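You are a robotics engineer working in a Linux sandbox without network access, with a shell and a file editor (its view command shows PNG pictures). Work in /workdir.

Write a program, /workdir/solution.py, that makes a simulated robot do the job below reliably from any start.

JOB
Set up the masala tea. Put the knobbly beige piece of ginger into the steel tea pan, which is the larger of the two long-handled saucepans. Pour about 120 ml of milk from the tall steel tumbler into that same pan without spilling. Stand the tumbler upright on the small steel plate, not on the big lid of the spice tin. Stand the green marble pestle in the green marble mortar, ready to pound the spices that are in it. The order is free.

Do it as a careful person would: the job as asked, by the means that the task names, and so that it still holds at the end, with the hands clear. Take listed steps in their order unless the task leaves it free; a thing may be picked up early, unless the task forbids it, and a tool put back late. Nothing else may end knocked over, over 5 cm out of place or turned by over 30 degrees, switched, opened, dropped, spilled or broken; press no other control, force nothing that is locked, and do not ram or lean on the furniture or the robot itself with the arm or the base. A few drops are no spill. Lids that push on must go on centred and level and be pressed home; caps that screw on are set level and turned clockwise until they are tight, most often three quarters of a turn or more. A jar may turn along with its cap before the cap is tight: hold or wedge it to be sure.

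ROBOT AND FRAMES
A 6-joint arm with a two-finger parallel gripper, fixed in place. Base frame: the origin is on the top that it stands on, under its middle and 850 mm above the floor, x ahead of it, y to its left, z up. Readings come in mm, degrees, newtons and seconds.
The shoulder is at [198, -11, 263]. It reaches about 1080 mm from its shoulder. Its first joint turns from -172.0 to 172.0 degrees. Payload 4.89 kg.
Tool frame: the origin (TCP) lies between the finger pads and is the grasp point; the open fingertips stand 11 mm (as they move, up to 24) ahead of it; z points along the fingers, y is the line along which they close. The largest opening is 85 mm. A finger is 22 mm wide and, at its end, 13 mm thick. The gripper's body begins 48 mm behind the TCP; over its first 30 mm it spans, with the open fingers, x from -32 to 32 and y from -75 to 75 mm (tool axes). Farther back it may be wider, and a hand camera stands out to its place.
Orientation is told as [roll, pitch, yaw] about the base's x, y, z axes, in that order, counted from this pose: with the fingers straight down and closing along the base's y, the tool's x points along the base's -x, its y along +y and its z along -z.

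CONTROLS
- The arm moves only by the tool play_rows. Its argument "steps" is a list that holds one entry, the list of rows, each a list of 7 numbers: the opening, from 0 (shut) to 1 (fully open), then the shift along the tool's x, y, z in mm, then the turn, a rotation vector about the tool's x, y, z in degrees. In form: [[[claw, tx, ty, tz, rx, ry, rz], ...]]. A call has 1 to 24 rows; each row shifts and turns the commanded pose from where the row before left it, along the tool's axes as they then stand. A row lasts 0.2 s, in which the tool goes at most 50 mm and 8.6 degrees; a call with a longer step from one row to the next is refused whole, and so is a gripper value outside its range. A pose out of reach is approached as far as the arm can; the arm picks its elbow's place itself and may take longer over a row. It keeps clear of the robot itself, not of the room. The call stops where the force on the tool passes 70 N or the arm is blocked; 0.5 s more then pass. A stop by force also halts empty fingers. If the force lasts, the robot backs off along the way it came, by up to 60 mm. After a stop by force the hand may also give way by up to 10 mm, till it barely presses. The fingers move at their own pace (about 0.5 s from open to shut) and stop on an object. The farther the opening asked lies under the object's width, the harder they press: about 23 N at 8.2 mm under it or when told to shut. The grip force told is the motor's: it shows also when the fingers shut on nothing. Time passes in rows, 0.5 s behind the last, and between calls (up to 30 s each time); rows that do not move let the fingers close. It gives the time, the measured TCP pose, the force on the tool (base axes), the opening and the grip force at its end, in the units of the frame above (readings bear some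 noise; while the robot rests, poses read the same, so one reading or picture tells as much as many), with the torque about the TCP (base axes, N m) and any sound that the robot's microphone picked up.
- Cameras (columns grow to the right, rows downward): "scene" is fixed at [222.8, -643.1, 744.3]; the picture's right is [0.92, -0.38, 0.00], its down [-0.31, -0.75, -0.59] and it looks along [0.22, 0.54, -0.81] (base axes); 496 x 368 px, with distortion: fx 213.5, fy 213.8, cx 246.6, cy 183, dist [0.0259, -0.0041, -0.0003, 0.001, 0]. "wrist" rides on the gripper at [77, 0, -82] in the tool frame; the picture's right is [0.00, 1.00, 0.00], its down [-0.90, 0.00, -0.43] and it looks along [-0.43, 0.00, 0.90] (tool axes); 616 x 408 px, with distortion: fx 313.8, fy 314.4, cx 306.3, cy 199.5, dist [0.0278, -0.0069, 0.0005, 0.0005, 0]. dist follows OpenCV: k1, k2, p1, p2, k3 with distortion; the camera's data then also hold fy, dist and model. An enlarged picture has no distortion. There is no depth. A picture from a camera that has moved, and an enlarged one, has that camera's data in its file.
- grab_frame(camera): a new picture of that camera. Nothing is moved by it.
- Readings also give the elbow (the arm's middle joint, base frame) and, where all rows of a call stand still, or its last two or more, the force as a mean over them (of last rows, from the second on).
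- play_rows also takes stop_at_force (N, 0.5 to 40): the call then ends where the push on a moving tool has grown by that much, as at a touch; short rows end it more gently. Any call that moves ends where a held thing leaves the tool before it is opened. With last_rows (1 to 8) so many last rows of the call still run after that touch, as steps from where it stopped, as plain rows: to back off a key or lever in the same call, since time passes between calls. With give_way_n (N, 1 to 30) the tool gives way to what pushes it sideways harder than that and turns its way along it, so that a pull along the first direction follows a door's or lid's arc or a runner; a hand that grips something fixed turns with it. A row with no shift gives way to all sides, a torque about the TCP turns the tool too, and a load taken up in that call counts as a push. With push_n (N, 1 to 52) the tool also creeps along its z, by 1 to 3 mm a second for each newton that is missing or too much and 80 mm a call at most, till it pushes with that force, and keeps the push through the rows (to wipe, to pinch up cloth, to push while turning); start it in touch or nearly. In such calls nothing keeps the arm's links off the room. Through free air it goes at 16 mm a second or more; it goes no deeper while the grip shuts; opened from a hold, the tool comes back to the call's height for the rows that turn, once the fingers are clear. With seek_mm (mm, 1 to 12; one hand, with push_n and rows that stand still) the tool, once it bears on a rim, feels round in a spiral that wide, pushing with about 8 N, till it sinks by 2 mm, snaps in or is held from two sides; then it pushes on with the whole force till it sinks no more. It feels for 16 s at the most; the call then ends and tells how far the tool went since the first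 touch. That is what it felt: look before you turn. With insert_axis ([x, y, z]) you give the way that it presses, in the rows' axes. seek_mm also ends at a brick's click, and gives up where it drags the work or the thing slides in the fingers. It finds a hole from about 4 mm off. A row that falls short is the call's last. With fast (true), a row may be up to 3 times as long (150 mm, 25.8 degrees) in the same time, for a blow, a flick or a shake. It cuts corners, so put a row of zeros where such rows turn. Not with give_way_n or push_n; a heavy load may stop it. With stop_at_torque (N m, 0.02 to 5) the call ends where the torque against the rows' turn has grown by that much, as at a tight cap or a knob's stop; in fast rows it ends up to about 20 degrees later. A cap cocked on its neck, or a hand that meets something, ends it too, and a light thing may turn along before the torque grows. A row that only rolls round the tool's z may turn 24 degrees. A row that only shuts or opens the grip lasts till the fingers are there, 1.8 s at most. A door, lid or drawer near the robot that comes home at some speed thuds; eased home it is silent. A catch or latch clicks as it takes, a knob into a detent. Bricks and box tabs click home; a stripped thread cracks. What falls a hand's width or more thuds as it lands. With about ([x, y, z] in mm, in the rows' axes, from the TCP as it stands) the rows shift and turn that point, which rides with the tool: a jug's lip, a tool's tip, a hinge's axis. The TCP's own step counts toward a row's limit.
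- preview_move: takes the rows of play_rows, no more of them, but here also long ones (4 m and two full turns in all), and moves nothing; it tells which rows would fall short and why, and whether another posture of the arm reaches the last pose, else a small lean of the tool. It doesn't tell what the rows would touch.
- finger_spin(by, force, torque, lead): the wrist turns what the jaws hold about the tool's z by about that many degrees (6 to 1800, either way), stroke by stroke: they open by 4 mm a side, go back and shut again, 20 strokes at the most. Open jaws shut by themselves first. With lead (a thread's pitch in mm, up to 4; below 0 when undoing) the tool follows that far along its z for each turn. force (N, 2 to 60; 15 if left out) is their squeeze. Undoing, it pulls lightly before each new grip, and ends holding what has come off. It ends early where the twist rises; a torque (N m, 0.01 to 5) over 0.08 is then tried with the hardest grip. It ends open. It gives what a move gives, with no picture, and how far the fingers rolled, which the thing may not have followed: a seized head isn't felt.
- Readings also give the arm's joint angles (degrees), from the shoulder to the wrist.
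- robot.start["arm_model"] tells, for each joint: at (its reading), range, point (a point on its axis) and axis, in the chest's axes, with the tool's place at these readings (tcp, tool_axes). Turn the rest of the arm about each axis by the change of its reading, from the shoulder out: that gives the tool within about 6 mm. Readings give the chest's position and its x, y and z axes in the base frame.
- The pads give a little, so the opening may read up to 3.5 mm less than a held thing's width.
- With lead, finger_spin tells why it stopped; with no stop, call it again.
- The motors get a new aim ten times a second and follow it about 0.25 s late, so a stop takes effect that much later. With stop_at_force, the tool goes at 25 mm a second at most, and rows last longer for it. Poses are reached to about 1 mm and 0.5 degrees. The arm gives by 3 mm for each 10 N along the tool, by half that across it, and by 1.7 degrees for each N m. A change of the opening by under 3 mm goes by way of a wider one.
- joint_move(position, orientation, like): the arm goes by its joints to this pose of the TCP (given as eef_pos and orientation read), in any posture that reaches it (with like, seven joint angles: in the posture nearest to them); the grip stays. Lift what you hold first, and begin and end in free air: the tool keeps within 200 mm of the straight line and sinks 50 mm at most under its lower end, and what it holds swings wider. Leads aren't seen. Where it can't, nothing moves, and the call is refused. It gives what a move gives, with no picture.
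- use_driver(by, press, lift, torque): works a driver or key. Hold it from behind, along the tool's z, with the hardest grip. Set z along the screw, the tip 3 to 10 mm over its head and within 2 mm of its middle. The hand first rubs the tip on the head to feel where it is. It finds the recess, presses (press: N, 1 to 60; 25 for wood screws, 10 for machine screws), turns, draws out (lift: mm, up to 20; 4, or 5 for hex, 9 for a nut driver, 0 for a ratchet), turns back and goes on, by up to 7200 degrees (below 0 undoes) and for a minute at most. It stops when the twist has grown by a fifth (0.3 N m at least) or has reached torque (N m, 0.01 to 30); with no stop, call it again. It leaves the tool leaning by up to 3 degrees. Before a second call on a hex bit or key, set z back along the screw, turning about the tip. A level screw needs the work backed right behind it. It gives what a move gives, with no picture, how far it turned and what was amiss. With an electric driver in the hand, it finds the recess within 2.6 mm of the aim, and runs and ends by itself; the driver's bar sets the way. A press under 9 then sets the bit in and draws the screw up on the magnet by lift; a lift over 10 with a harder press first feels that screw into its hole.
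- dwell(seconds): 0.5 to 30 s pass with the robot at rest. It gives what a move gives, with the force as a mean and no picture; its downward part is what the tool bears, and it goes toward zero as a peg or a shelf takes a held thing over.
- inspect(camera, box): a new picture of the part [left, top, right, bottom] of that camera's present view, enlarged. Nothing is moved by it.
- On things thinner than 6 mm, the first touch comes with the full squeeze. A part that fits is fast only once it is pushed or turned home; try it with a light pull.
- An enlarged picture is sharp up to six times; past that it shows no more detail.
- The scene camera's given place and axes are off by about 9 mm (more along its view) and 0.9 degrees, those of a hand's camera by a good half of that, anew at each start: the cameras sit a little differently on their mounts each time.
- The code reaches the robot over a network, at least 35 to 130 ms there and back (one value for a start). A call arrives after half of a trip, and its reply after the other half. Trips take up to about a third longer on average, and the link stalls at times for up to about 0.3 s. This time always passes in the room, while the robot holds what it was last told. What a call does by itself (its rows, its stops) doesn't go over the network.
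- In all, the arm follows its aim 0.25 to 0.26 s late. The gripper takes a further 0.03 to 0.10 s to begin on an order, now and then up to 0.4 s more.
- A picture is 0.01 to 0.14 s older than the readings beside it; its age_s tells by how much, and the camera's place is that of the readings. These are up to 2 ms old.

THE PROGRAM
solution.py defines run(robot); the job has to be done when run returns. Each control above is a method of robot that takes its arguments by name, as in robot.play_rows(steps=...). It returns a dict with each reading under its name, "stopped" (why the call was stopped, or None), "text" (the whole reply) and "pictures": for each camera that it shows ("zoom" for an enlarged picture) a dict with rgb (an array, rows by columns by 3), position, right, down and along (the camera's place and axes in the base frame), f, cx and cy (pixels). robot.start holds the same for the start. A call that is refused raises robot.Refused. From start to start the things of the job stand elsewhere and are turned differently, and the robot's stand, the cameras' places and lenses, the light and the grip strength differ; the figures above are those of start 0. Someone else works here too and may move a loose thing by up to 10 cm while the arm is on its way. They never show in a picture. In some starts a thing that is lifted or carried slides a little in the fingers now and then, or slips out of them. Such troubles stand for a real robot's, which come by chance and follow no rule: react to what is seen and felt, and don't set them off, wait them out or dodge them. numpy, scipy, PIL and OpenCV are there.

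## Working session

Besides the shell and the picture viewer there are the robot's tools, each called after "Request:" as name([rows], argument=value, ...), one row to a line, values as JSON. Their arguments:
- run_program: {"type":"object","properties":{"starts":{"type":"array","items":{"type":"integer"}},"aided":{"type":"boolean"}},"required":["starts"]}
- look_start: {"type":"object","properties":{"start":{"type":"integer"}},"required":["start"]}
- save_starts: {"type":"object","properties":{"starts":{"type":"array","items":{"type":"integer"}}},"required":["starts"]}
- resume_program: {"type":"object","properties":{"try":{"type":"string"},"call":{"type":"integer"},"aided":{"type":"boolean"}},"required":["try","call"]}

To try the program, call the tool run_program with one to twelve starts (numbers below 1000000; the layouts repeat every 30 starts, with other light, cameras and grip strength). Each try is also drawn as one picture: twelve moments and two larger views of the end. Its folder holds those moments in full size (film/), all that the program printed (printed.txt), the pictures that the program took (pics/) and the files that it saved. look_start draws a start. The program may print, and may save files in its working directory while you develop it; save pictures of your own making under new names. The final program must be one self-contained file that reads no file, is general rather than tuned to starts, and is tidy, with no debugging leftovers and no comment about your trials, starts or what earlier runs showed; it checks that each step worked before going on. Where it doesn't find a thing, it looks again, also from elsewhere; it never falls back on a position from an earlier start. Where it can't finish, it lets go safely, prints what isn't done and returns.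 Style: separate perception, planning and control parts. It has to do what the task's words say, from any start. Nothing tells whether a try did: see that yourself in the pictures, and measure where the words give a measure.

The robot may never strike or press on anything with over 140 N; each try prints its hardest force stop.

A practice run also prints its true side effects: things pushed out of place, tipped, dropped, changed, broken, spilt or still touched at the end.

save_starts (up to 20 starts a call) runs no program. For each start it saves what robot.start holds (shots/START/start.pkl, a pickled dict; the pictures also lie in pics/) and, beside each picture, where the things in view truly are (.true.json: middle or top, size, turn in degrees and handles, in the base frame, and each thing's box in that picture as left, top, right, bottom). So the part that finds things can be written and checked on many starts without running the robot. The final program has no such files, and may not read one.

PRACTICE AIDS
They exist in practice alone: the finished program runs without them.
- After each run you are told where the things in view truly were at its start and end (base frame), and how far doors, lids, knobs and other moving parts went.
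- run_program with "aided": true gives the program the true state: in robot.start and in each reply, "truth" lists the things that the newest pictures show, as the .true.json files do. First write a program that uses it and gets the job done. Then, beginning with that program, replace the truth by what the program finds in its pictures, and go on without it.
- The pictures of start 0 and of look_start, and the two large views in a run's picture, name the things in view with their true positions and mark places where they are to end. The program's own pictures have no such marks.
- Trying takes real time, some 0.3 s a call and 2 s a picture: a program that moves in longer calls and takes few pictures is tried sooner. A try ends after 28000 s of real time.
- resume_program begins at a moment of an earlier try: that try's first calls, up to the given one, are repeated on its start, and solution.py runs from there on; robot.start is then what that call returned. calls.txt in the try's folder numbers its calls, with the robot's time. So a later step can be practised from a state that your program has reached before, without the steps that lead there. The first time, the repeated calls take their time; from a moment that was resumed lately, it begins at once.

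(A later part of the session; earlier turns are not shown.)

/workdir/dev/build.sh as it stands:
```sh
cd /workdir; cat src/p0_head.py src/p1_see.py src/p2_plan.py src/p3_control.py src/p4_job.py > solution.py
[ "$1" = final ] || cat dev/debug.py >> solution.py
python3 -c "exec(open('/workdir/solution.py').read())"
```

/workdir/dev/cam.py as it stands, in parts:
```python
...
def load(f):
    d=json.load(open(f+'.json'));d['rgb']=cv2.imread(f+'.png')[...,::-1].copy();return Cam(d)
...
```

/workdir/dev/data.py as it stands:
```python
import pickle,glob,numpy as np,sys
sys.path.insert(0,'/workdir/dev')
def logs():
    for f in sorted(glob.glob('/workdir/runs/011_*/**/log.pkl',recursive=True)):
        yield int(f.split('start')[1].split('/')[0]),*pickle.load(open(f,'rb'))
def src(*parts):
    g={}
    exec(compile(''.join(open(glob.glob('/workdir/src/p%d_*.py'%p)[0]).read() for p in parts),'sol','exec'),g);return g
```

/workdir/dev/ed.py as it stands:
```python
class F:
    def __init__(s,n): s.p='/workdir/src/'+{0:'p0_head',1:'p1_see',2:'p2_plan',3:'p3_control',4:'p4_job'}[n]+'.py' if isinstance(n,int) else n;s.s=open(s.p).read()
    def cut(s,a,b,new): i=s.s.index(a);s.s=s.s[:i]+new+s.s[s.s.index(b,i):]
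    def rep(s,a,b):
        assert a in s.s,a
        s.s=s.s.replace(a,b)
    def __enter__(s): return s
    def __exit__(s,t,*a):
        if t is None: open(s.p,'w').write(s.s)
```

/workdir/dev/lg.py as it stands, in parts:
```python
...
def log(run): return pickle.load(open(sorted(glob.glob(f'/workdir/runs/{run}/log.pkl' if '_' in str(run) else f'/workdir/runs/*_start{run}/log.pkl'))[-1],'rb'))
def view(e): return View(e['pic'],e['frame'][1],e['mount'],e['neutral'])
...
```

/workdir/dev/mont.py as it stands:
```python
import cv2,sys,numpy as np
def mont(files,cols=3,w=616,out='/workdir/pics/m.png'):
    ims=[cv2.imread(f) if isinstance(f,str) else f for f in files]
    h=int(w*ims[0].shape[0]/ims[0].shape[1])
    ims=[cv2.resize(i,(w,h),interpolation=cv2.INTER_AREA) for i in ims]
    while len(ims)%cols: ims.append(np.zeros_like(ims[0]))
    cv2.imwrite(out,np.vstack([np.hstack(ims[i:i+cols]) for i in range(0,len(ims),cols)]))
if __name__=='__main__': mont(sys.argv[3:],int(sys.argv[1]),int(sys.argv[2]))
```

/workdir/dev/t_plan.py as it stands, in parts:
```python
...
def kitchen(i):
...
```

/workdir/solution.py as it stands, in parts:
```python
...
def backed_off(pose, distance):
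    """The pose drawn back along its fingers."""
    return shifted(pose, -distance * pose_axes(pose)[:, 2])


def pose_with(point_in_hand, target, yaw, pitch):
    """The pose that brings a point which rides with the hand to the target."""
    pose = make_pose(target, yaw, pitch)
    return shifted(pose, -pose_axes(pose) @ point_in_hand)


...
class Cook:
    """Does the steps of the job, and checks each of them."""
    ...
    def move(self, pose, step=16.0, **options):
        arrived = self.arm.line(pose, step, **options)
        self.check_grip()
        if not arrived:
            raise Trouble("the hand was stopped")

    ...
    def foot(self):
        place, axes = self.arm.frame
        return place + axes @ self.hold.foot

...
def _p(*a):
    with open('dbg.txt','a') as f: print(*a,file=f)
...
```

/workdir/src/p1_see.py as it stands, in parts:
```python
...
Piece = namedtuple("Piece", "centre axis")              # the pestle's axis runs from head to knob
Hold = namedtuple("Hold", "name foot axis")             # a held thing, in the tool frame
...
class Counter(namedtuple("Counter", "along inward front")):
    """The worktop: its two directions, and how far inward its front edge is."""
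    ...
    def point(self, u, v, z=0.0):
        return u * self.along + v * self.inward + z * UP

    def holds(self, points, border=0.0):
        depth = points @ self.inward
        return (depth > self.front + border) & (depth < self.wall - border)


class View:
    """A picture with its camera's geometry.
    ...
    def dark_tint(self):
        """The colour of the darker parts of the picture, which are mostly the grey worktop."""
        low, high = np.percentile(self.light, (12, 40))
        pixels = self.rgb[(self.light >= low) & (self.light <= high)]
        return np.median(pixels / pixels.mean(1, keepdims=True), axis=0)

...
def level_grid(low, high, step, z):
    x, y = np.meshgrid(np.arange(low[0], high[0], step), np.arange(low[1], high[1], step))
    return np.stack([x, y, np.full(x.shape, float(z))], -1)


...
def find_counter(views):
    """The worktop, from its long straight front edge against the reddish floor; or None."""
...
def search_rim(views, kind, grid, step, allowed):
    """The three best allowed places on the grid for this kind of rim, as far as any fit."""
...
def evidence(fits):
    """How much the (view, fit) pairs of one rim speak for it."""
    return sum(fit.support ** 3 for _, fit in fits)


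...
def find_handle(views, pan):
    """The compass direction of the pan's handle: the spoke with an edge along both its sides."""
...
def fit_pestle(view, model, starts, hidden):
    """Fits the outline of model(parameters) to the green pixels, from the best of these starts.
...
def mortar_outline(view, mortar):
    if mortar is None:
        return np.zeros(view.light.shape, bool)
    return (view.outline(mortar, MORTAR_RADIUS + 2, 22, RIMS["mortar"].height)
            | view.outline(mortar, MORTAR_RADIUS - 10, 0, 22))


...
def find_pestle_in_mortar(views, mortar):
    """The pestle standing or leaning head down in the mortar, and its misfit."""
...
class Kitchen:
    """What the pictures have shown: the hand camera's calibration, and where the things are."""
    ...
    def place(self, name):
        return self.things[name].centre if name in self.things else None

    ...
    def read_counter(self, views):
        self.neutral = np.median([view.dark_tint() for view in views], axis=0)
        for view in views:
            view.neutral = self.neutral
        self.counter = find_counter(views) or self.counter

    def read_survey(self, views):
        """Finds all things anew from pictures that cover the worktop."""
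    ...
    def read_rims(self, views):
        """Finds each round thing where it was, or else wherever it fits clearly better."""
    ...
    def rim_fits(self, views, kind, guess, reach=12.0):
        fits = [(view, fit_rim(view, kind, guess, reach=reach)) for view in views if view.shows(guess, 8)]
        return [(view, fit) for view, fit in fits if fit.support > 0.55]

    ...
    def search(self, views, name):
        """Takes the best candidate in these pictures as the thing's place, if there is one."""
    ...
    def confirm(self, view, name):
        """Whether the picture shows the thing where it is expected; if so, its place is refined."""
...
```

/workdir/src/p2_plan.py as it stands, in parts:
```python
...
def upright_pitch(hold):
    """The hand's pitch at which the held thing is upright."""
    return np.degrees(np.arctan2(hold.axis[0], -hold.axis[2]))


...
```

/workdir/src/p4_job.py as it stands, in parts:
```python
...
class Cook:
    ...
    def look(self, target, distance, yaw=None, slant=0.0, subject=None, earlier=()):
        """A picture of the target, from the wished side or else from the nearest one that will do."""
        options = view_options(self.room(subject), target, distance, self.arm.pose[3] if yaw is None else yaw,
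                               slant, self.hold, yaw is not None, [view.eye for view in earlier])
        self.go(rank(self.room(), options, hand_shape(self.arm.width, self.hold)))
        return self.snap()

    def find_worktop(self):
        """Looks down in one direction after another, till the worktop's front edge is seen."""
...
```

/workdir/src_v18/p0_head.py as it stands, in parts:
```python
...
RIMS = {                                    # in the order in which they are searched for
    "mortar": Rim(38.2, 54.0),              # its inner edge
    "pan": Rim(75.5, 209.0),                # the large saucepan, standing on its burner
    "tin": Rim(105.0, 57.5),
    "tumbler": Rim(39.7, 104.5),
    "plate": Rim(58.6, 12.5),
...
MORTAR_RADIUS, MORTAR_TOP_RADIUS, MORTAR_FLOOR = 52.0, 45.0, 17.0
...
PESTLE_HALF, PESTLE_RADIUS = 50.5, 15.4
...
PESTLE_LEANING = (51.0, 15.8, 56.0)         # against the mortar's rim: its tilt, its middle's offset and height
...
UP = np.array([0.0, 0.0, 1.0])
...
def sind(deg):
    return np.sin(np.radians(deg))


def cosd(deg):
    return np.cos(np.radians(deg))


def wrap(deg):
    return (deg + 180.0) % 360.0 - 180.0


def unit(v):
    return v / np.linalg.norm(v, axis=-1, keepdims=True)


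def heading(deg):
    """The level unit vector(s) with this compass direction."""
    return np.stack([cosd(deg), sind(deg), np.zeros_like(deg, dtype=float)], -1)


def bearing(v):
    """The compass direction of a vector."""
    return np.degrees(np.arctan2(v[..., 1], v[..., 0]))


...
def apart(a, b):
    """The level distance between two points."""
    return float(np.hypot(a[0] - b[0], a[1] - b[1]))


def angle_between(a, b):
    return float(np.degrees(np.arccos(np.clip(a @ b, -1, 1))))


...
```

View /workdir/pics/m.png

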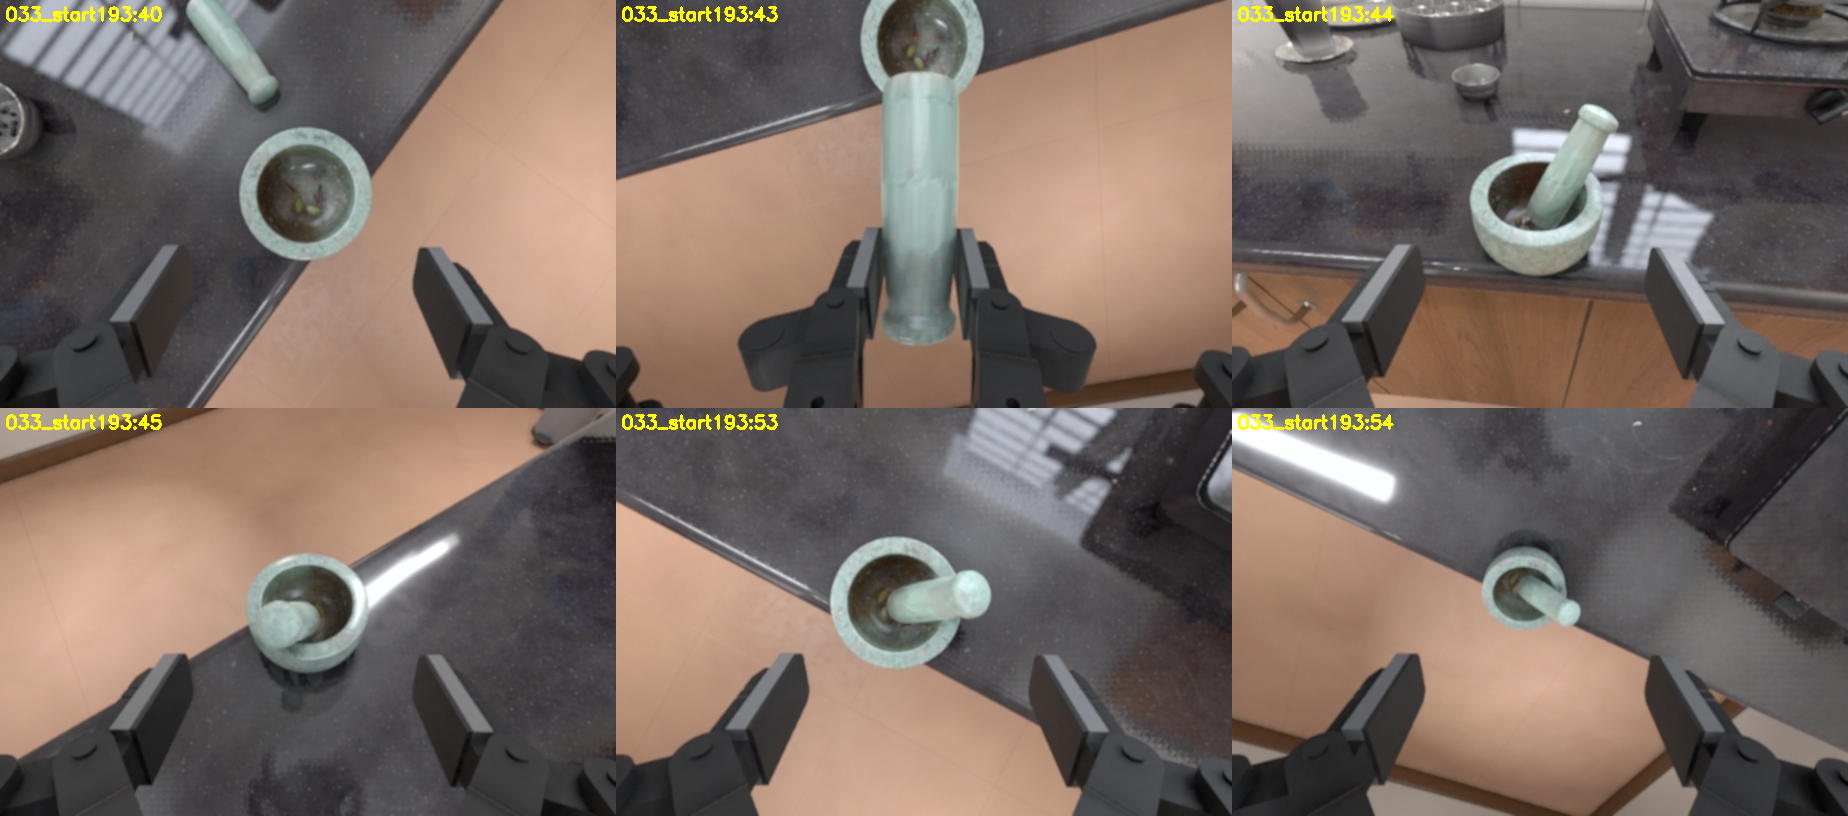

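```bash
cd /workdir && grep -l "el39" runs/*/dbg.txt; grep -h "touch_down 5[0-9]" runs/03*/dbg.txt | awk '{print $3}' | sort -n | tr '\n' ' '; cat > dev/t_hp.py <<'EOF'
import sys,glob;sys.path.insert(0,'/workdir/dev')
from lg import *
for d in sorted(glob.glob('/workdir/runs/03*_start*')):
    run=d.split('/')[-1]
    try: L=log(run)
    except Exception: continue
    out=[]
    for i,e in enumerate(L):
        if e['hold'] and e['hold'][0]=='pestle':
            h=Hold(*e['hold']);v=view(e);place,axes=e['frame'];mid=h.foot+50.5*h.axis;a0=upright_pitch(h)
            def model(q): return Piece(place+axes@(mid+[q[0],q[3],q[1]]),axes@np.array([sind(a0+q[2]),0,-cosd(a0+q[2])]))
            hidden=mortar_outline(v,e['things']['mortar'][0])
            p,m=fit_pestle(v,model,[(0,0,0,0)],hidden)
            ax=axes.T@p.axis;c=axes.T@(p.centre-place)-mid
            out.append(f'{i}: up{a0:.0f} sw{wrap(np.degrees(np.arctan2(ax[0],-ax[2]))-a0):.1f} c{c} m{m:.2f}')
    print(run,' | '.join(out),flush=True)
EOF
OMP_NUM_THREADS=1 timeout 550 python3 dev/t_hp.py
```

```text
runs/013_start61/dbg.txt
runs/013_start62/dbg.txt
runs/013_start63/dbg.txt
runs/013_start71/dbg.txt
runs/016_start92/dbg.txt
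runs/016_start94/dbg.txt
runs/017_start93/dbg.txt
runs/033_start193/dbg.txt
53.78 53.84 53.86 53.94 53.95 54.01 54.09 54.16 54.18 54.25 54.26 54.28 54.42 54.45 54.50 54.64 54.70 54.80 54.83 54.86 54.94 55.00 55.08 55.09 55.11 55.11 55.22 55.35 55.45 55.48 55.48 55.59 55.72 55.74 55.75 55.77 56.06 56.09 56.12 56.16 56.22 56.28 57.27 59.68 030_start180 32: up-55 sw-1.4 c[-3.2  0.9  3.2] m0.05 | 33: up-55 sw-9.9 c[-4.5 -0.8 -0.1] m0.13
030_start181 35: up-48 sw-7.8 c[-6.1 -1.8  5. ] m0.06
030_start182 41: up-48 sw-11.1 c[-4.9  0.4  4.6] m0.06 | 42: up-48 sw-5.8 c[-1.2  0.5  0.6] m0.08
030_start187 33: up-62 sw-6.3 c[-2.8  0.9  3.7] m0.07 | 34: up-62 sw-6.0 c[-2.8  1.1  3.2] m0.06
030_start189 32: up-55 sw-11.6 c[-7.8  1.9  5.1] m0.09 | 33: up-55 sw-8.0 c[-1.4 -0.8 -1.7] m0.07
030_start192 34: up-48 sw-2.6 c[1.2 0.  0.1] m0.06 | 35: up-48 sw-7.5 c[-0.4  0.2 -1.3] m0.08
031_start183 34: up-62 sw-9.1 c[-6.1  1.6  3.1] m0.09
031_start184 33: up-48 sw-19.1 c[-10.8   1.2   8.1] m0.08
031_start185 34: up-48 sw-7.8 c[-4.7 -2.   4. ] m0.07 | 35: up-48 sw-3.2 c[ 1.3  0.1 -0.2] m0.06
031_start186 32: up-48 sw-19.3 c[-9.3  1.2  6.1] m0.09 | 33: up-48 sw-11.9 c[-4.5  0.5 -0.3] m0.12
031_start188 33: up-62 sw-22.4 c[-12.9   1.1   4.1] m0.04
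031_start190 
031_start191 
031_start193 33: up-62 sw-6.2 c[-6.4 -0.6  4.5] m0.03
031_start194 32: up-48 sw-24.9 c[-12.8   1.    8.5] m0.06 | 33: up-48 sw-8.7 c[-1.7 -0.2 -0.7] m0.09
031_start196 
031_start201 90: up-48 sw-16.8 c[-6.4  0.9  3.6] m0.09
031_start208 
033_start190 32: up-48 sw-23.8 c[-11.4   1.1   7.7] m0.10
033_start191 43: up-48 sw-17.7 c[-8.7  1.1  5.3] m0.12 | 44: up-48 sw-4.0 c[-0.  -0.9 -1.2] m0.07
033_start193 43: up-62 sw-7.3 c[-7.5  0.3  5.7] m0.03
033_start195 41: up-62 sw-4.5 c[-0.3 -0.3 -1.1] m0.09 | 42: up-62 sw-8.3 c[-6.7  0.5  2.9] m0.08
033_start196 105: up-62 sw-28.4 c[-15.    0.5   5.2] m0.05
033_start197 42: up-48 sw-6.9 c[-6.7  0.5  7.6] m0.04 | 43: up-48 sw-14.5 c[-10.3   0.9   7.1] m0.13 | 44: up-48 sw-22.5 c[-10.3   1.   14.1] m0.11
033_start198 41: up-48 sw-23.1 c[-11.9  -0.2  10.5] m0.09 | 42: up-48 sw-22.8 c[-13.3  -0.8  10.6] m0.11 | 43: up-48 sw-25.3 c[-13.3  -0.6  12.1] m0.10
033_start199 41: up-48 sw-26.3 c[-11.5   1.1   4.3] m0.09 | 42: up-48 sw-10.2 c[-1.1 -0.1 -1.4] m0.07
033_start200 41: up-48 sw-23.0 c[-11.7   1.8   9.1] m0.06
033_start201 55: up-48 sw-12.3 c[-10.6  -0.2  11.2] m0.10 | 56: up-48 sw-12.6 c[-13.4  -2.2  16.2] m0.06 | 57: up-48 sw-10.9 c[-13.6  -1.8  13.1] m0.06 | 58: up-48 sw-15.2 c[-16.2  -2.3  14.7] m0.06 | 59: up-48 sw-11.6 c[-15.3  -2.   13.8] m0.07
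033_start208 
033_start304 32: up-48 sw-25.4 c[-12.7   0.5   7.8] m0.06 | 33: up-48 sw-8.6 c[-7.3 -1.   4.9] m0.04
```

```bash
cd /workdir/dev && python3 - <<'EOF'
from ed import F
with F(0) as f:
    f.rep('''PESTLE_LEANING = (51.0, 15.8, 56.0)         # against the mortar's rim: its tilt, its middle's offset and height
''','''PESTLE_LEANING = (20, 33, 43, 54), (68.5, 66, 61, 54)   # tilts against the mortar's rim, and its middle's heights
''')
with F(1) as f:
    f.cut('def find_pestle_in_mortar(','    centres = np.vstack([upright, leaning])','''def find_pestle_in_mortar(views, mortar):
    """The pestle head down in the mortar, standing or leaning on the rim, and its misfit."""
    upright = level_grid(mortar[:2] - 15, mortar[:2] + 16, 1.5, MORTAR_FLOOR + PESTLE_HALF + 1).reshape(-1, 3)
    way, tilt, aside = np.reshape(np.meshgrid(np.arange(0, 360, 2), np.arange(21, 55, 3), [-3, 0, 3]), (3, -1, 1))
    rise = np.interp(tilt, *PESTLE_LEANING) - mortar[2]
    offset = RIMS["mortar"].radius - (PESTLE_RADIUS - rise * sind(tilt)) / cosd(tilt)
    toward = heading(way.ravel())
    leaning = mortar + rise * UP + offset * toward + aside * np.cross(UP, toward)
''')
    f.rep('''def evidence(fits):
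    """How much the (view, fit) pairs of one rim speak for it."""
    return sum(fit.support ** 3 for _, fit in fits)
''','''def evidence(fits):
    """How much the (view, fit) pairs of one rim speak for it.

    Views along one ray count as one, as they cannot tell a small high rim from a wide low one.
    """
    rays = [unit(fit.centre - view.eye) for view, fit in fits]
    return sum(fit.support ** 3 / sum(angle_between(ray, other) < 10 for other in rays)
               for ray, (_, fit) in zip(rays, fits))
''')
EOF
cd /workdir; cat > dev/t_pm.py <<'EOF'
import sys,glob,re;sys.path.insert(0,'/workdir/dev')
from lg import *
def f(p): return f'{p[0].centre} az{bearing(p[0].axis):.0f} t{angle_between(p[0].axis,UP):.0f} m{p[1]:.2f}'
for run in sys.argv[1:]:
    L=log(run);seen=set()
    for l in open(f'/workdir/runs/{run}/dbg.txt'):
        m=re.search(r'find_pestle_in_mortar (.*) pic(\d+)',l)
        if m and int(m[2]) not in seen and len(seen)<14:
            i=int(m[2]);seen.add(i);e=L[i];mo=L[min(i+1,len(L)-1)]['things'].get('mortar',e['things'].get('mortar'))[0]
            v=view(e);two=[view(L[i-1]),v]
            print(run,i,'| old',m[1],'| one',f(find_pestle_in_mortar([v],mo)),'| two',f(find_pestle_in_mortar(two,mo)),flush=True)
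EOF
export OMP_NUM_THREADS=1 OPENBLAS_NUM_THREADS=1
(python3 dev/t_pm.py 033_start193 016_start92 016_start94 017_start93 > /tmp/a.txt 2>&1 &) ; python3 dev/t_pm.py $(cd runs; ls -d 03[013]_start* | grep -v -E "031_start19[016]|208|033_start193"); sleep 5; cat /tmp/a.txt
```

```text
030_start180 35 | old [ 401.2 -489.2   68.5] az0 el90 0.06 | one [ 402.7 -489.2   68.5] az0 t0 m0.06 | two [ 401.2 -489.2   68.5] az0 t0 m0.06
030_start181 37 | old [ 476.9 -447.3   68.5] az0 el90 0.05 | one [ 476.9 -447.3   68.5] az0 t0 m0.06 | two [ 476.9 -447.3   68.5] az0 t0 m0.05
030_start182 44 | old [ 436.9 -378.4   68.5] az0 el90 0.05 | one [ 436.9 -378.4   68.5] az0 t0 m0.05 | two [ 436.9 -378.4   68.5] az0 t0 m0.05
030_start187 36 | old [ 494.2 -501.6   68.5] az0 el90 0.05 | one [ 494.2 -503.1   68.5] az0 t0 m0.05 | two [ 494.2 -501.6   68.5] az0 t0 m0.05
030_start189 35 | old [ 382.2 -450.5   68.5] az0 el90 0.05 | one [ 382.2 -450.5   68.5] az0 t0 m0.05 | two [ 382.2 -450.5   68.5] az0 t0 m0.05
030_start192 37 | old [681.    8.9  68.5] az0 el90 0.05 | one [681.    7.4  68.5] az0 t0 m0.05 | two [681.    8.9  68.5] az0 t0 m0.05
031_start183 36 | old [ 498.4 -497.3   68.5] az0 el90 0.05 | one [ 499.9 -497.3   68.5] az0 t0 m0.05 | two [ 498.4 -497.3   68.5] az0 t0 m0.05
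031_start184 35 | old [ 721.3 -115.3   68.5] az0 el90 0.04 | one [ 721.3 -115.3   68.5] az0 t0 m0.04 | two [ 721.3 -115.3   68.5] az0 t0 m0.04
031_start185 37 | old [ 519.2 -459.3   68.5] az0 el90 0.05 | one [ 519.2 -457.8   68.5] az0 t0 m0.05 | two [ 519.2 -459.3   68.5] az0 t0 m0.05
031_start186 35 | old [ 687.8 -100.6   68.5] az0 el90 0.06 | one [687.8 -99.1  68.5] az0 t0 m0.05 | two [ 687.8 -100.6   68.5] az0 t0 m0.06
031_start188 35 | old [ 494.5 -498.9   68.5] az0 el90 0.05 | one [ 494.5 -498.9   68.5] az0 t0 m0.05 | two [ 494.5 -498.9   68.5] az0 t0 m0.05
031_start193 35 | old [ 386.3 -528.7   68.5] az0 el90 0.05 | one [ 384.8 -528.7   68.5] az0 t0 m0.04 | two [ 386.3 -528.7   68.5] az0 t0 m0.05
031_start194 35 | old [ 407.5 -557.6   68.5] az0 el90 0.06 | one [ 409.  -557.6   68.5] az0 t0 m0.07 | two [ 407.5 -557.6   68.5] az0 t0 m0.06
031_start201 92 | old [ 339.6 -415.4   68.5] az0 el90 0.06 | one [ 339.6 -415.4   68.5] az0 t0 m0.05 | two [ 339.6 -415.4   68.5] az0 t0 m0.06
033_start190 34 | old [637.3  -3.   68.5] az0 el90 0.06 | one [635.8  -3.   68.5] az0 t0 m0.05 | two [637.3  -3.   68.5] az0 t0 m0.06
033_start191 46 | old [ 454.5 -463.2   68.5] az0 el90 0.06 | one [ 454.5 -463.2   68.5] az0 t0 m0.06 | two [ 454.5 -463.2   68.5] az0 t0 m0.06
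033_start195 44 | old [ 473.  -611.7   68.5] az0 el90 0.08 | one [ 471.5 -611.7   68.5] az0 t0 m0.08 | two [ 473.  -611.7   68.5] az0 t0 m0.08
033_start196 107 | old [ 496.9 -495.9   68.5] az0 el90 0.05 | one [ 498.4 -495.9   68.5] az0 t0 m0.05 | two [ 496.9 -495.9   68.5] az0 t0 m0.05
033_start197 46 | old [ 372.  -518.1   68.5] az0 el90 0.06 | one [ 373.5 -516.6   68.5] az0 t0 m0.04 | two [ 372.  -518.1   68.5] az0 t0 m0.06
033_start198 45 | old [ 354.  -497.8   68.5] az0 el90 0.05 | one [ 354.  -497.8   68.5] az0 t0 m0.05 | two [ 354.  -497.8   68.5] az0 t0 m0.05
033_start199 44 | old [ 453.5 -415.3   68.5] az0 el90 0.05 | one [ 453.5 -415.3   68.5] az0 t0 m0.06 | two [ 453.5 -415.3   68.5] az0 t0 m0.05
033_start200 43 | old [ 384.4 -525.1   68.5] az0 el90 0.05 | one [ 385.9 -525.1   68.5] az0 t0 m0.04 | two [ 384.4 -525.1   68.5] az0 t0 m0.05
033_start201 61 | old [ 329.8 -411.6   68.5] az0 el90 0.11 | one [ 329.6 -411.2   57.8] az132 t48 m0.06 | two [ 329.8 -411.6   68.5] az0 t0 m0.11
033_start304 35 | old [ 729.9 -117.6   68.5] az0 el90 0.07 | one [ 729.9 -116.1   68.5] az0 t0 m0.06 | two [ 729.9 -117.6   68.5] az0 t0 m0.07
033_start193 45 | old [ 397.  -534.4   56. ] az-6 el39 0.18 | one [ 405.9 -535.7   66. ] az-16 t33 m0.09 | two [ 405.7 -536.7   66.6] az-18 t30 m0.08
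033_start193 49 | old [ 396.  -536.1   56. ] az-30 el39 0.12 | one [ 357.  -547.3   66.6] az-146 t30 m0.06 | two [ 396.1 -537.6   57.8] az-16 t48 m0.10
033_start193 51 | old [ 397.  -534.3   56. ] az-4 el39 0.16 | one [ 405.6 -535.9   66. ] az-6 t33 m0.07 | two [ 405.6 -535.9   66. ] az-6 t33 m0.06
033_start193 53 | old [ 393.8 -536.4   68.5] az0 el90 0.08 | one [ 405.1 -536.2   64.5] az-6 t36 m0.05 | two [ 405.1 -536.2   64.5] az-6 t36 m0.05
033_start193 54 | old [ 397.  -535.9   56. ] az-26 el39 0.10 | one [ 405.7 -537.2   66. ] az-8 t33 m0.05 | two [ 405.7 -537.2   66. ] az-8 t33 m0.06
033_start193 55 | old [ 381.8 -545.4   68.5] az0 el90 0.20 | one [ 406.  -536.2   66. ] az-6 t33 m0.07 | two [ 405.7 -537.2   66. ] az-8 t33 m0.06
033_start193 56 | old [ 397.4 -534.6   56. ] az-22 el39 0.13 | one [ 404.8 -539.8   66.6] az-20 t30 m0.10 | two [ 405.4 -538.    66. ] az-16 t33 m0.10
033_start193 57 | old [ 397.3 -533.6   56. ] az-10 el39 0.10 | one [ 406.  -535.2   66. ] az-10 t33 m0.05 | two [ 405.2 -535.    64.5] az-10 t36 m0.08
033_start193 58 | old [ 397.5 -534.    56. ] az-2 el39 0.10 | one [ 405.2 -535.    64.5] az-10 t36 m0.05 | two [ 406.  -535.2   66. ] az-10 t33 m0.05
033_start193 60 | old [ 397.8 -532.1   56. ] az4 el39 0.10 | one [ 403.  -533.4   61.5] az0 t42 m0.10 | two [ 406.  -536.3   66.6] az-6 t30 m0.07
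033_start193 61 | old [ 397.5 -534.    56. ] az-20 el39 0.11 | one [ 406.  -535.2   66. ] az-10 t33 m0.06 | two [ 406.  -536.3   66.6] az-6 t30 m0.08
033_start193 62 | old [ 374.  -545.7   56. ] az-118 el39 0.16 | one [ 406.  -536.2   66. ] az-6 t33 m0.07 | two [ 406.  -536.2   66. ] az-6 t33 m0.06
033_start193 66 | old [ 396.5 -533.4   56. ] az-18 el39 0.14 | one [ 405.2 -534.8   66. ] az-12 t33 m0.07 | two [ 405.1 -535.9   66. ] az-8 t33 m0.07
033_start193 68 | old [ 396.6 -534.2   56. ] az-6 el39 0.15 | one [ 405.2 -536.    66. ] az-8 t33 m0.07 | two [ 405.4 -535.1   66. ] az-6 t33 m0.06
Traceback (most recent call last):
  File "/workdir/dev/t_pm.py", line 5, in <module>
    L=log(run);seen=set()
  File "/workdir/dev/lg.py", line 7, in log
    def log(run): return pickle.load(open(sorted(glob.glob(f'/workdir/runs/{run}/log.pkl' if '_' in str(run) else f'/workdir/runs/*_start{run}/log.pkl'))[-1],'rb'))
                                          ~~~~~~~~~~~~~~~~~~~~~~~~~~~~~~~~~~~~~~~~~~~~~~~~~~~~~~~~~~~~~~~~~~~~~~~~~~~~~~~~~~~~~~~~~~~~~~~~~~~~~~~~~~~~~~~^^^^
IndexError: list index out of range
```

```bash
cd /workdir && cat > dev/t_sv4.py <<'EOF'
import sys,time,json,glob;sys.path.insert(0,'/workdir/dev')
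from lg import *
def truth(i):
    T={x['name']:x for x in json.load(open(f'/workdir/shots/{i%30}/pics/000_scene.true.json'))['things']}
    p=T['steel tea pan'];b=np.array(p['centre'])-78*heading(p['yaw'])
    return dict(pan=b,tumbler=T['tall steel tumbler']['centre'],plate=T['small steel plate']['centre'],mortar=T['marble mortar']['centre'],ginger=T['ginger piece']['centre'],pestle=T['marble pestle']['centre'])
for run in sys.argv[1:]:
    L=log(run);n=next(i for i,e in enumerate(L) if e['things']);T=truth(int(run.split('start')[1]))
    e=L[n-1];V=[View(L[i]['pic'],L[i]['frame'][1],np.zeros(6),e['neutral']) for i in range(n)]
    k=Kitchen();k.counter=Counter(*e['counter']);k.neutral=e['neutral'];t=time.time();k.read_survey(V)
    nn=np.median([v.dark_tint() for v in V[2:]],0)
    print(run,n,round(time.time()-t),'s neutral',(100*(e['neutral']-nn)).round(1),' '.join(f'{a} '+(f'{apart(k.place(a),T[a]):.0f}' if a in k.things else 'MISSING') for a in T),'tin',k.place('tin'),'cup',k.place('cup'),flush=True)
EOF
export OMP_NUM_THREADS=1 OPENBLAS_NUM_THREADS=1
(python3 dev/t_sv4.py $(cd runs; ls -d 033_start* | head -6) > /tmp/a.txt 2>&1 &) ; python3 dev/t_sv4.py $(cd runs; ls -d 033_start* | tail -6); sleep 8; cat /tmp/a.txt
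```

```text
033_start198 6 23 s neutral [ 0.5  0.  -0.4] pan 2 tumbler 1 plate 1 mortar 2 ginger 5 pestle 1 tin [585.9 -19.9  57.5] cup [ 479.8 -274.9   30.5]
033_start199 6 30 s neutral [ 0.6 -0.1 -0.5] pan 0 tumbler 1 plate 1 mortar 1 ginger 3 pestle 2 tin [586.7 -21.1  57.5] cup [ 480.2 -275.9   30.5]
033_start200 6 20 s neutral [ 0.2  0.  -0. ] pan 1 tumbler 1 plate 1 mortar 0 ginger 7 pestle 2 tin [552.2  14.   57.5] cup [ 445.8 -240.9   30.5]
033_start201 6 16 s neutral [ 0.3 -0.1  0.2] pan 1 tumbler 1 plate 2 mortar 2 ginger 1 pestle 1 tin [552.7  16.3  57.5] cup [ 446.2 -239.    30.5]
033_start208 6 19 s neutral [ 0.6 -0.  -0.5] pan 1 tumbler 1 plate 1 mortar 1 ginger 2 pestle 2 tin [586.7 -20.   57.5] cup [ 480.7 -274.8   30.5]
033_start304 6 18 s neutral [-1.6  0.2  1.3] pan 1 tumbler 1 plate 1 mortar 2 ginger 1 pestle 2 tin [429.5 399.6  57.5] cup [534.4 144.5  30.5]
033_start190 6 23 s neutral [-1.4  0.2  0.7] pan 0 tumbler 1 plate 1 mortar 0 ginger 4 pestle 3 tin [429.6 400.5  57.5] cup [534.7 145.1  30.5]
033_start191 6 25 s neutral [ 0.6 -0.1 -0.5] pan 1 tumbler 2 plate 1 mortar 1 ginger 1 pestle 3 tin [586.9 -21.6  57.5] cup [ 481.2 -276.6   30.5]
033_start193 6 24 s neutral [-0.1 -0.1  0. ] pan 1 tumbler 1 plate 2 mortar 1 ginger 5 pestle 4 tin [586.4 -19.7  57.5] cup [ 477.1 -279.3   30.5]
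033_start195 6 22 s neutral [ 0.8 -0.1 -0.7] pan 1 tumbler 1 plate 1 mortar 0 ginger 1 pestle 2 tin [586.6 -20.2  57.5] cup [ 480.6 -275.3   30.5]
033_start196 6 16 s neutral [ 0.3 -0.2 -0.1] pan 2 tumbler 0 plate 1 mortar 1 ginger 2 pestle 4 tin [588.  -20.7  57.5] cup [ 481.9 -275.4   30.5]
033_start197 6 15 s neutral [ 0.3 -0.1 -0.5] pan 1 tumbler 1 plate 1 mortar 1 ginger 0 pestle 2 tin [587.3 -21.5  57.5] cup [ 481.  -276.5   30.5]
```

```bash
cd /workdir && cat > dev/t_sv5.py <<'EOF'
import sys,time,json,glob;sys.path.insert(0,'/workdir/dev')
from lg import *
for run in sys.argv[1:]:
    L=log(run);starts=[];n=next(i for i,e in enumerate(L) if e['things'])
    e=L[n-1];k=Kitchen();k.counter=Counter(*e['counter']);out=[]
    for tag,idx,mount in(('raw',range(n),np.zeros(6)),('cal',range(n),L[-1]['mount']),('four',range(2,n),L[-1]['mount'])):
        V=[View(L[i]['pic'],L[i]['frame'][1],mount,e['neutral']) for i in idx]
        for kind in('pan','tin'):
            middle=k.counter.point(650,k.counter.front+330);grid=level_grid(middle[:2]-620,middle[:2]+620,2.,RIMS[kind].height)
            allowed=k.counter.holds(grid,-30)&(np.abs(grid[...,:2]-[20,0])>[140,200]).any(-1)
            C=[(p,k.rim_fits(V,kind,p)) for p in search_rim(V,kind,grid,2.,allowed)]
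            out.append(f'{tag} {kind}: '+' '.join(f'u{p@k.counter.along:.0f}={evidence(f):.2f}/{len(f)}' for p,f in C))
    print(run,' | '.join(out),flush=True)
EOF
export OMP_NUM_THREADS=1 OPENBLAS_NUM_THREADS=1
(python3 dev/t_sv5.py $(cd runs; ls -d 033_start* | head -6) > /tmp/a.txt 2>&1 &) ; python3 dev/t_sv5.py $(cd runs; ls -d 033_start* | tail -6); sleep 8; cat /tmp/a.txt
```

```text
033_start198 raw pan: u452=0.86/3 u303=1.00/1 u950=1.94/2 | raw tin: u428=0.88/3 u220=0.00/0 u240=0.00/0 | cal pan: u950=1.94/2 u455=0.87/3 u307=1.00/1 | cal tin: u432=0.86/3 u226=0.83/2 u223=0.00/0 | four pan: u950=1.94/2 u457=1.00/1 u309=0.00/0 | four tin: u433=0.97/1 u974=0.00/0 u1253=0.00/0
033_start199 raw pan: u454=0.98/3 u305=1.00/1 u954=1.00/1 | raw tin: u225=0.82/2 u429=0.97/2 u244=0.63/1 | cal pan: u951=1.97/2 u453=0.97/3 u308=1.00/1 | cal tin: u432=0.97/3 u226=0.82/2 u429=0.89/1 | four pan: u951=1.97/2 u456=0.97/1 u1090=0.00/0 | four tin: u432=0.97/1 u1256=0.00/0 u974=0.00/0
033_start200 raw pan: u899=1.65/2 u418=0.95/3 u274=0.93/1 | raw tin: u384=0.95/3 u177=0.00/0 u197=0.00/0 | cal pan: u900=1.72/2 u417=0.98/3 u268=0.93/1 | cal tin: u381=0.97/3 u173=0.93/1 u193=0.00/0 | four pan: u900=1.72/2 u421=1.00/1 u855=0.00/0 | four tin: u381=1.00/1 u921=0.00/0 u1199=0.00/0
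033_start201 raw pan: u422=0.95/3 u895=1.56/2 u279=1.00/1 | raw tin: u392=0.95/3 u185=0.00/0 u378=0.95/2 | cal pan: u902=1.60/2 u418=0.92/3 u272=1.00/1 | cal tin: u384=0.96/3 u179=1.00/1 u924=0.00/0 | four pan: u902=1.60/2 u825=0.00/0 u420=0.94/1 | four tin: u925=0.00/0 u384=0.97/1 u1201=0.00/0
033_start208 raw pan: u952=2.00/2 u455=0.97/3 u305=1.00/1 | raw tin: u225=0.83/2 u433=0.98/3 u245=0.71/1 | cal pan: u953=1.97/2 u456=0.97/3 u310=1.00/1 | cal tin: u436=0.97/3 u230=0.83/2 u250=0.00/0 | four pan: u953=1.97/2 u457=0.97/1 u1091=0.00/0 | four tin: u436=0.97/1 u1259=0.00/0 u976=0.00/0
033_start304 raw pan: u950=0.97/1 u1096=0.00/0 u450=0.97/1 | raw tin: u424=0.00/0 u972=0.00/0 u1268=0.00/0 | cal pan: u950=1.97/2 u1084=0.00/0 u456=0.97/1 | cal tin: u430=0.97/1 u968=0.00/0 u1258=0.00/0 | four pan: u950=1.97/2 u1084=0.00/0 u456=0.97/1 | four tin: u430=0.97/1 u968=0.00/0 u1258=0.00/0
033_start190 raw pan: u950=1.56/2 u1094=0.00/0 u452=0.97/1 | raw tin: u428=0.97/1 u970=0.00/0 u1268=0.00/0 | cal pan: u950=1.58/2 u454=1.00/1 u1084=0.00/0 | cal tin: u428=1.00/1 u968=0.00/0 u1264=0.00/0 | four pan: u950=1.58/2 u454=1.00/1 u1084=0.00/0 | four tin: u428=1.00/1 u968=0.00/0 u1264=0.00/0
033_start191 raw pan: u451=0.98/3 u306=1.00/1 u950=1.48/2 | raw tin: u428=0.97/3 u226=0.82/2 u211=0.82/2 | cal pan: u454=0.98/3 u951=1.46/2 u309=1.00/1 | cal tin: u432=0.97/3 u227=0.82/2 u247=0.00/0 | four pan: u951=1.46/2 u457=0.97/1 | four tin: u433=0.97/1 u974=0.00/0 u1257=0.00/0
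033_start193 raw pan: u450=0.94/3 u302=0.97/1 u447=0.87/3 | raw tin: u424=0.94/3 u219=0.78/2 u426=0.95/2 | cal pan: u950=1.97/2 u454=0.93/3 u306=0.97/1 | cal tin: u429=0.93/3 u225=0.80/2 u432=0.93/3 | four pan: u950=1.97/2 u456=0.91/1 u953=1.97/2 | four tin: u432=0.97/1 u1251=0.00/0 u973=0.00/0
033_start195 raw pan: u447=0.95/3 u944=1.50/2 u301=1.00/1 | raw tin: u427=0.95/3 u221=0.00/0 u207=0.00/0 | cal pan: u447=0.97/3 u947=1.51/2 u298=1.00/1 | cal tin: u424=0.97/3 u218=1.00/1 u421=0.00/0 | four pan: u947=1.51/2 u449=1.00/1 | four tin: u425=1.00/1 u970=0.00/0 u1253=0.00/0
033_start196 raw pan: u949=1.91/2 u453=0.92/3 u303=1.00/1 | raw tin: u429=0.92/3 u223=0.80/2 u243=0.00/0 | cal pan: u953=1.88/2 u454=0.91/3 u306=1.00/1 | cal tin: u432=0.92/3 u226=0.82/2 u246=0.00/0 | four pan: u953=1.88/2 u457=0.88/1 u933=1.88/2 | four tin: u432=0.94/1 u1257=0.00/0 u976=0.00/0
033_start197 raw pan: u453=0.99/3 u307=1.00/1 u950=1.85/2 | raw tin: u431=0.99/3 u227=0.00/0 u429=1.00/2 | cal pan: u954=1.88/2 u457=0.99/3 u310=1.00/1 | cal tin: u437=0.99/3 u232=1.00/1 u252=0.00/0 | four pan: u954=1.88/2 u460=0.97/1 u310=0.00/0 | four tin: u437=0.97/1 u977=0.00/0 u1259=0.00/0
```

```bash
cd /workdir/dev && python3 - <<'EOF'
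from ed import F
with F(1) as f:
    f.rep('"""The three best allowed places on the grid','"""The few best allowed places on the grid')
    f.rep('while len(places) < 3 and','while len(places) < 4 and')
    f.rep('''        if not self.sightings:              # a first pass, to calibrate the camera roughly
            self.read_rims(views)
            self.sightings = []
        self.read_rims(views)
        if self.burner is None:
            self.counter = find_counter(views) or self.counter
        if "pan" in self.things:
            self.handle = heading(find_handle(views, self.place("pan")))
            self.burner = self.burner if self.burner_is_sure else self.place("pan")
''','''        if not self.sightings:              # a first pass, to calibrate the camera roughly
            self.read_rims(views)
            self.read_counter(views)
            self.sightings = []
        self.read_rims(views)
        if "pan" in self.things:
            self.handle = heading(find_handle(views, self.place("pan")))
            if not self.burner_is_sure or apart(self.burner, self.place("pan")) > 130:
                self.burner, self.burner_is_sure = self.place("pan"), False
''')
with F(4) as f:
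    f.rep('''            if self.kitchen.counter is not None:
                return views
''','''            if self.kitchen.counter is not None:
                return
''')
    f.rep('''        views = self.find_worktop() if kitchen.counter is None else []
        counter = kitchen.counter
        along, inward = bearing(counter.along), bearing(counter.inward)
        for u, v, distance, yaw, slant in ((510, 350, 560, along + 180, 0), (560, 90, 560, inward, 0),
                                           (900, 300, 560, along + 180, -18), (890, 270, 580, along + 35, 22)):
            with suppress(NoWay):
                views.append(self.look(counter.point(u + aside, counter.front + v), distance, yaw + aside, slant))
''','''        if kitchen.counter is None:
            self.find_worktop()
        counter, views = kitchen.counter, []
        for along, inward, distance, yaw, slant in SURVEY_VIEWS:
            with suppress(NoWay):
                views.append(self.look(counter.point(along + aside, counter.front + inward), distance,
                                       bearing(counter.along) + yaw + aside, slant))
''')
    f.rep('''SURVEY_SHIFTS =''','''SURVEY_VIEWS = (                            # where on the worktop; the camera's distance, yaw and slant
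    (510, 350, 560, 180, 0), (490, 120, 590, 180, 0), (560, 90, 560, 90, 0),
    (900, 300, 560, 180, -18), (890, 270, 580, 35, 22))
SURVEY_SHIFTS =''')
    f.rep('''            if kitchen.confirm(views[-1], name):
                return views[-1]
            kitchen.search(views[-2:], name)''','''            if distance == near and kitchen.confirm(views[-1], name):
                return views[-1]
            kitchen.search(views[-2:], name)''')
EOF
cd /workdir; sed -i 's/(490, 120, 590, 180, 0)/(490, 120, 525, 180, 0)/' src/p4_job.py; sh dev/build.sh; grep -n -E "^ *2(7[0-9]|8[0-5])\b" runs/033_start193/calls.txt | cut -c1-150
```

```text
270:270 699.4 s play_rows
271:271 702.5 s play_rows
272:272 703.6 s play_rows
273:273 704.0 s preview_move
274:274 707.9 s play_rows
275:275 711.7 s play_rows
276:276 712.9 s dwell
277:277 713.0 s grab_frame
278:278 713.5 s preview_move
279:279 717.0 s play_rows
280:280 720.4 s play_rows
281:281 721.6 s dwell
282:282 721.8 s grab_frame
283:283 723.1 s dwell
284:284 726.5 s play_rows
285:285 726.8 s preview_move
```

```bash
cd /workdir && sh dev/build.sh && cat >> solution.py <<'EOF'

_att=Cook.attempt
Cook.attempt=lambda self,step: _att(self,step) if step==self.stand_pestle else None
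EOF
```

```text
(no output)
```

Request:
resume_program(try="033_start193", call=277)

```text
start 193: the program ran to its end; ended at 787 s after 37 calls; force stops 0; side effects: none; picture: runs/034_start193/film.png
truly, at the start (base frame, mm): ginger piece middle [612.0, -773.0, 7.0], turned -144.0 degrees; steel tea pan middle [772.0, -461.0, 176.0], turned 135.0 degrees; tall steel tumbler middle [340.0, -340.0, 53.0], turned 106.0 degrees; small steel plate middle [344.0, 21.0, 7.0], turned 177.0 degrees; marble pestle middle [515.0, -486.0, 15.0], turned -152.0 degrees; marble mortar middle [379.0, -530.0, 27.0], turned 40.0 degrees
truly, at the end (base frame, mm): steel tea pan middle [772.0, -461.0, 176.0], turned 135.0 degrees; tall steel tumbler middle [344.0, 19.0, 57.0], turned 131.0 degrees; small steel plate middle [344.0, 21.0, 7.0], turned 177.0 degrees; marble pestle middle [384.0, -540.0, 68.0], turned 82.0 degrees; marble mortar middle [379.0, -530.0, 27.0], turned 40.0 degrees; clove middle [365.0, -547.0, 21.0], turned 164.0 degrees; clove middle [371.0, -553.0, 22.0], turned 153.0 degrees; clove middle [388.0, -560.0, 31.0], turned 123.0 degrees; cardamom pod middle [364.0, -536.0, 20.0], turned -118.0 degrees; cardamom pod middle [368.0, -523.0, 20.0], turned 9.0 degrees; clove middle [381.0, -512.0, 20.0], turned -170.0 degrees; small steel cup middle [481.0, -276.0, 15.0], turned -45.0 degrees; left burner knob middle [692.0, -628.0, 56.0], turned to 0.0 degrees (shut 0.0, open 165.0)
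truly, parts that move: left burner knob turns from 0 (shut) to 165 (open) degrees: 0 at the start, 0 to 0 on the way, 0 at the end; right burner knob turns from 0 (shut) to 165 (open) degrees: 0 at the start, 0 to 0 on the way, 0 at the end; left pantry cupboard door turns from 0 (shut) to 108 (open) degrees: 0 at the start, 0 to 0 on the way, 0 at the end
calls 37 pics 9 cpu 24 t 786.5
```

```bash
cd /workdir && cut -c1-230 runs/034_start193/dbg.txt; sh dev/build.sh; cat > dev/t_sw.py <<'EOF'
import sys,glob,re,numpy as np
for d in sorted(glob.glob('/workdir/runs/03*_start*')):
    try: t=open(d+'/dbg.txt').read()
    except Exception: continue
    y=re.findall(r'clear_floor yaw (\d+)',t);p=re.findall(r'find_pods (-?\d+)',t)
    m=re.findall(r'confirm mortar True \[ *(\S+) +(\S+)',t);f=re.findall(r'find_pestle_in_mortar \[ *(\S+) +(\S+)',t)
    up=re.findall(r'take pestle.*up(\S+)',t)
    if not y: continue
    off=(6,3,7,0,5,2,4)[len(y)-1];h=lambda a:np.array([np.cos(np.radians(float(a))),np.sin(np.radians(float(a)))])
    r=np.array(f[-1],float)-np.array(m[-1],float)+off*h(p[0])
    print(d[-12:],len(y),up[0],'along %.1f across %.1f'%(r@h(y[-1]),r@h(float(y[-1])+90)))
EOF
python3 dev/t_sw.py
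```

```text
[29] find_pestle_in_mortar [ 384.4 -536.8   68.5] az0 el90 0.08 pic6 w84.7
[29] survey dir-44.9 -145 h135 mortar [ 378.4 -529.3]; pan [ 826.  -514.9]; tin [586.5 -19.6]; plate [342.6  22. ]; cup [ 479.9 -274.6]; pestle [ 384.4 -536.8] 0
[33] confirm mortar True [ 378.4 -529.1   54. ] az0 el90 pic7
[37] find_pestle_in_mortar [ 384.4 -538.1   68.5] az0 el90 0.06 pic8 w84.7
[37] pestle_stands True
030_start180 2 -55.1 along -1.2 across -1.5
030_start181 1 -48.3 along -1.3 across 1.7
030_start182 2 -48.3 along -1.5 across 0.1
030_start187 2 -62.0 along -4.5 across -0.2
030_start189 2 -55.1 along -1.0 across 3.0
030_start192 2 -48.1 along -1.6 across -0.9
031_start183 1 -62.0 along 1.5 across -2.1
031_start184 1 -48.2 along -0.8 across 1.2
031_start185 2 -48.2 along -0.3 across 1.0
031_start186 2 -48.3 along -1.5 across 0.5
031_start188 1 -62.1 along 0.5 across -1.1
031_start193 1 -62.0 along 1.1 across 2.4
031_start194 2 -47.8 along 2.6 across -6.8
031_start201 1 -47.7 along -3.5 across 1.7
033_start190 1 -48.1 along -1.1 across -2.2
033_start191 2 -47.8 along -0.2 across 1.8
033_start193 1 -62.1 along 13.1 across -0.2
033_start195 2 -62.4 along -1.2 across 6.7
033_start196 1 -62.0 along -2.9 across -0.8
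033_start197 3 -48.1 along -4.3 across -1.1
033_start198 3 -47.6 along -0.2 across -6.5
033_start199 2 -48.0 along 0.7 across -5.7
033_start200 1 -47.9 along 0.0 across -1.4
033_start201 5 -48.0 along -14.2 across 1.0
033_start304 2 -48.2 along 2.6 across -8.3
```

```bash
cd /workdir && sh dev/build.sh && cat >> solution.py <<'EOF'

_att=Cook.attempt
Cook.attempt=lambda self,step: _att(self,step) if step==self.stand_pestle else None
_lg=Cook.let_go
def _lg2(self,way):
    if not _S.get('tipped'):
        _S['tipped']=1;p=self.arm.pose;s=1 if int(self.arm.robot.start['eef_pos'][0]*10)%3 else -1
        self.move(pose_with(self.hold.foot,self.foot()+3.2*UP,p[3],p[4]+s*17),4.0);way=backed_off(self.arm.pose,100);_p('TIPPED',s)
    _lg(self,way)
Cook.let_go=_lg2
EOF
```

```text
(no output)
```

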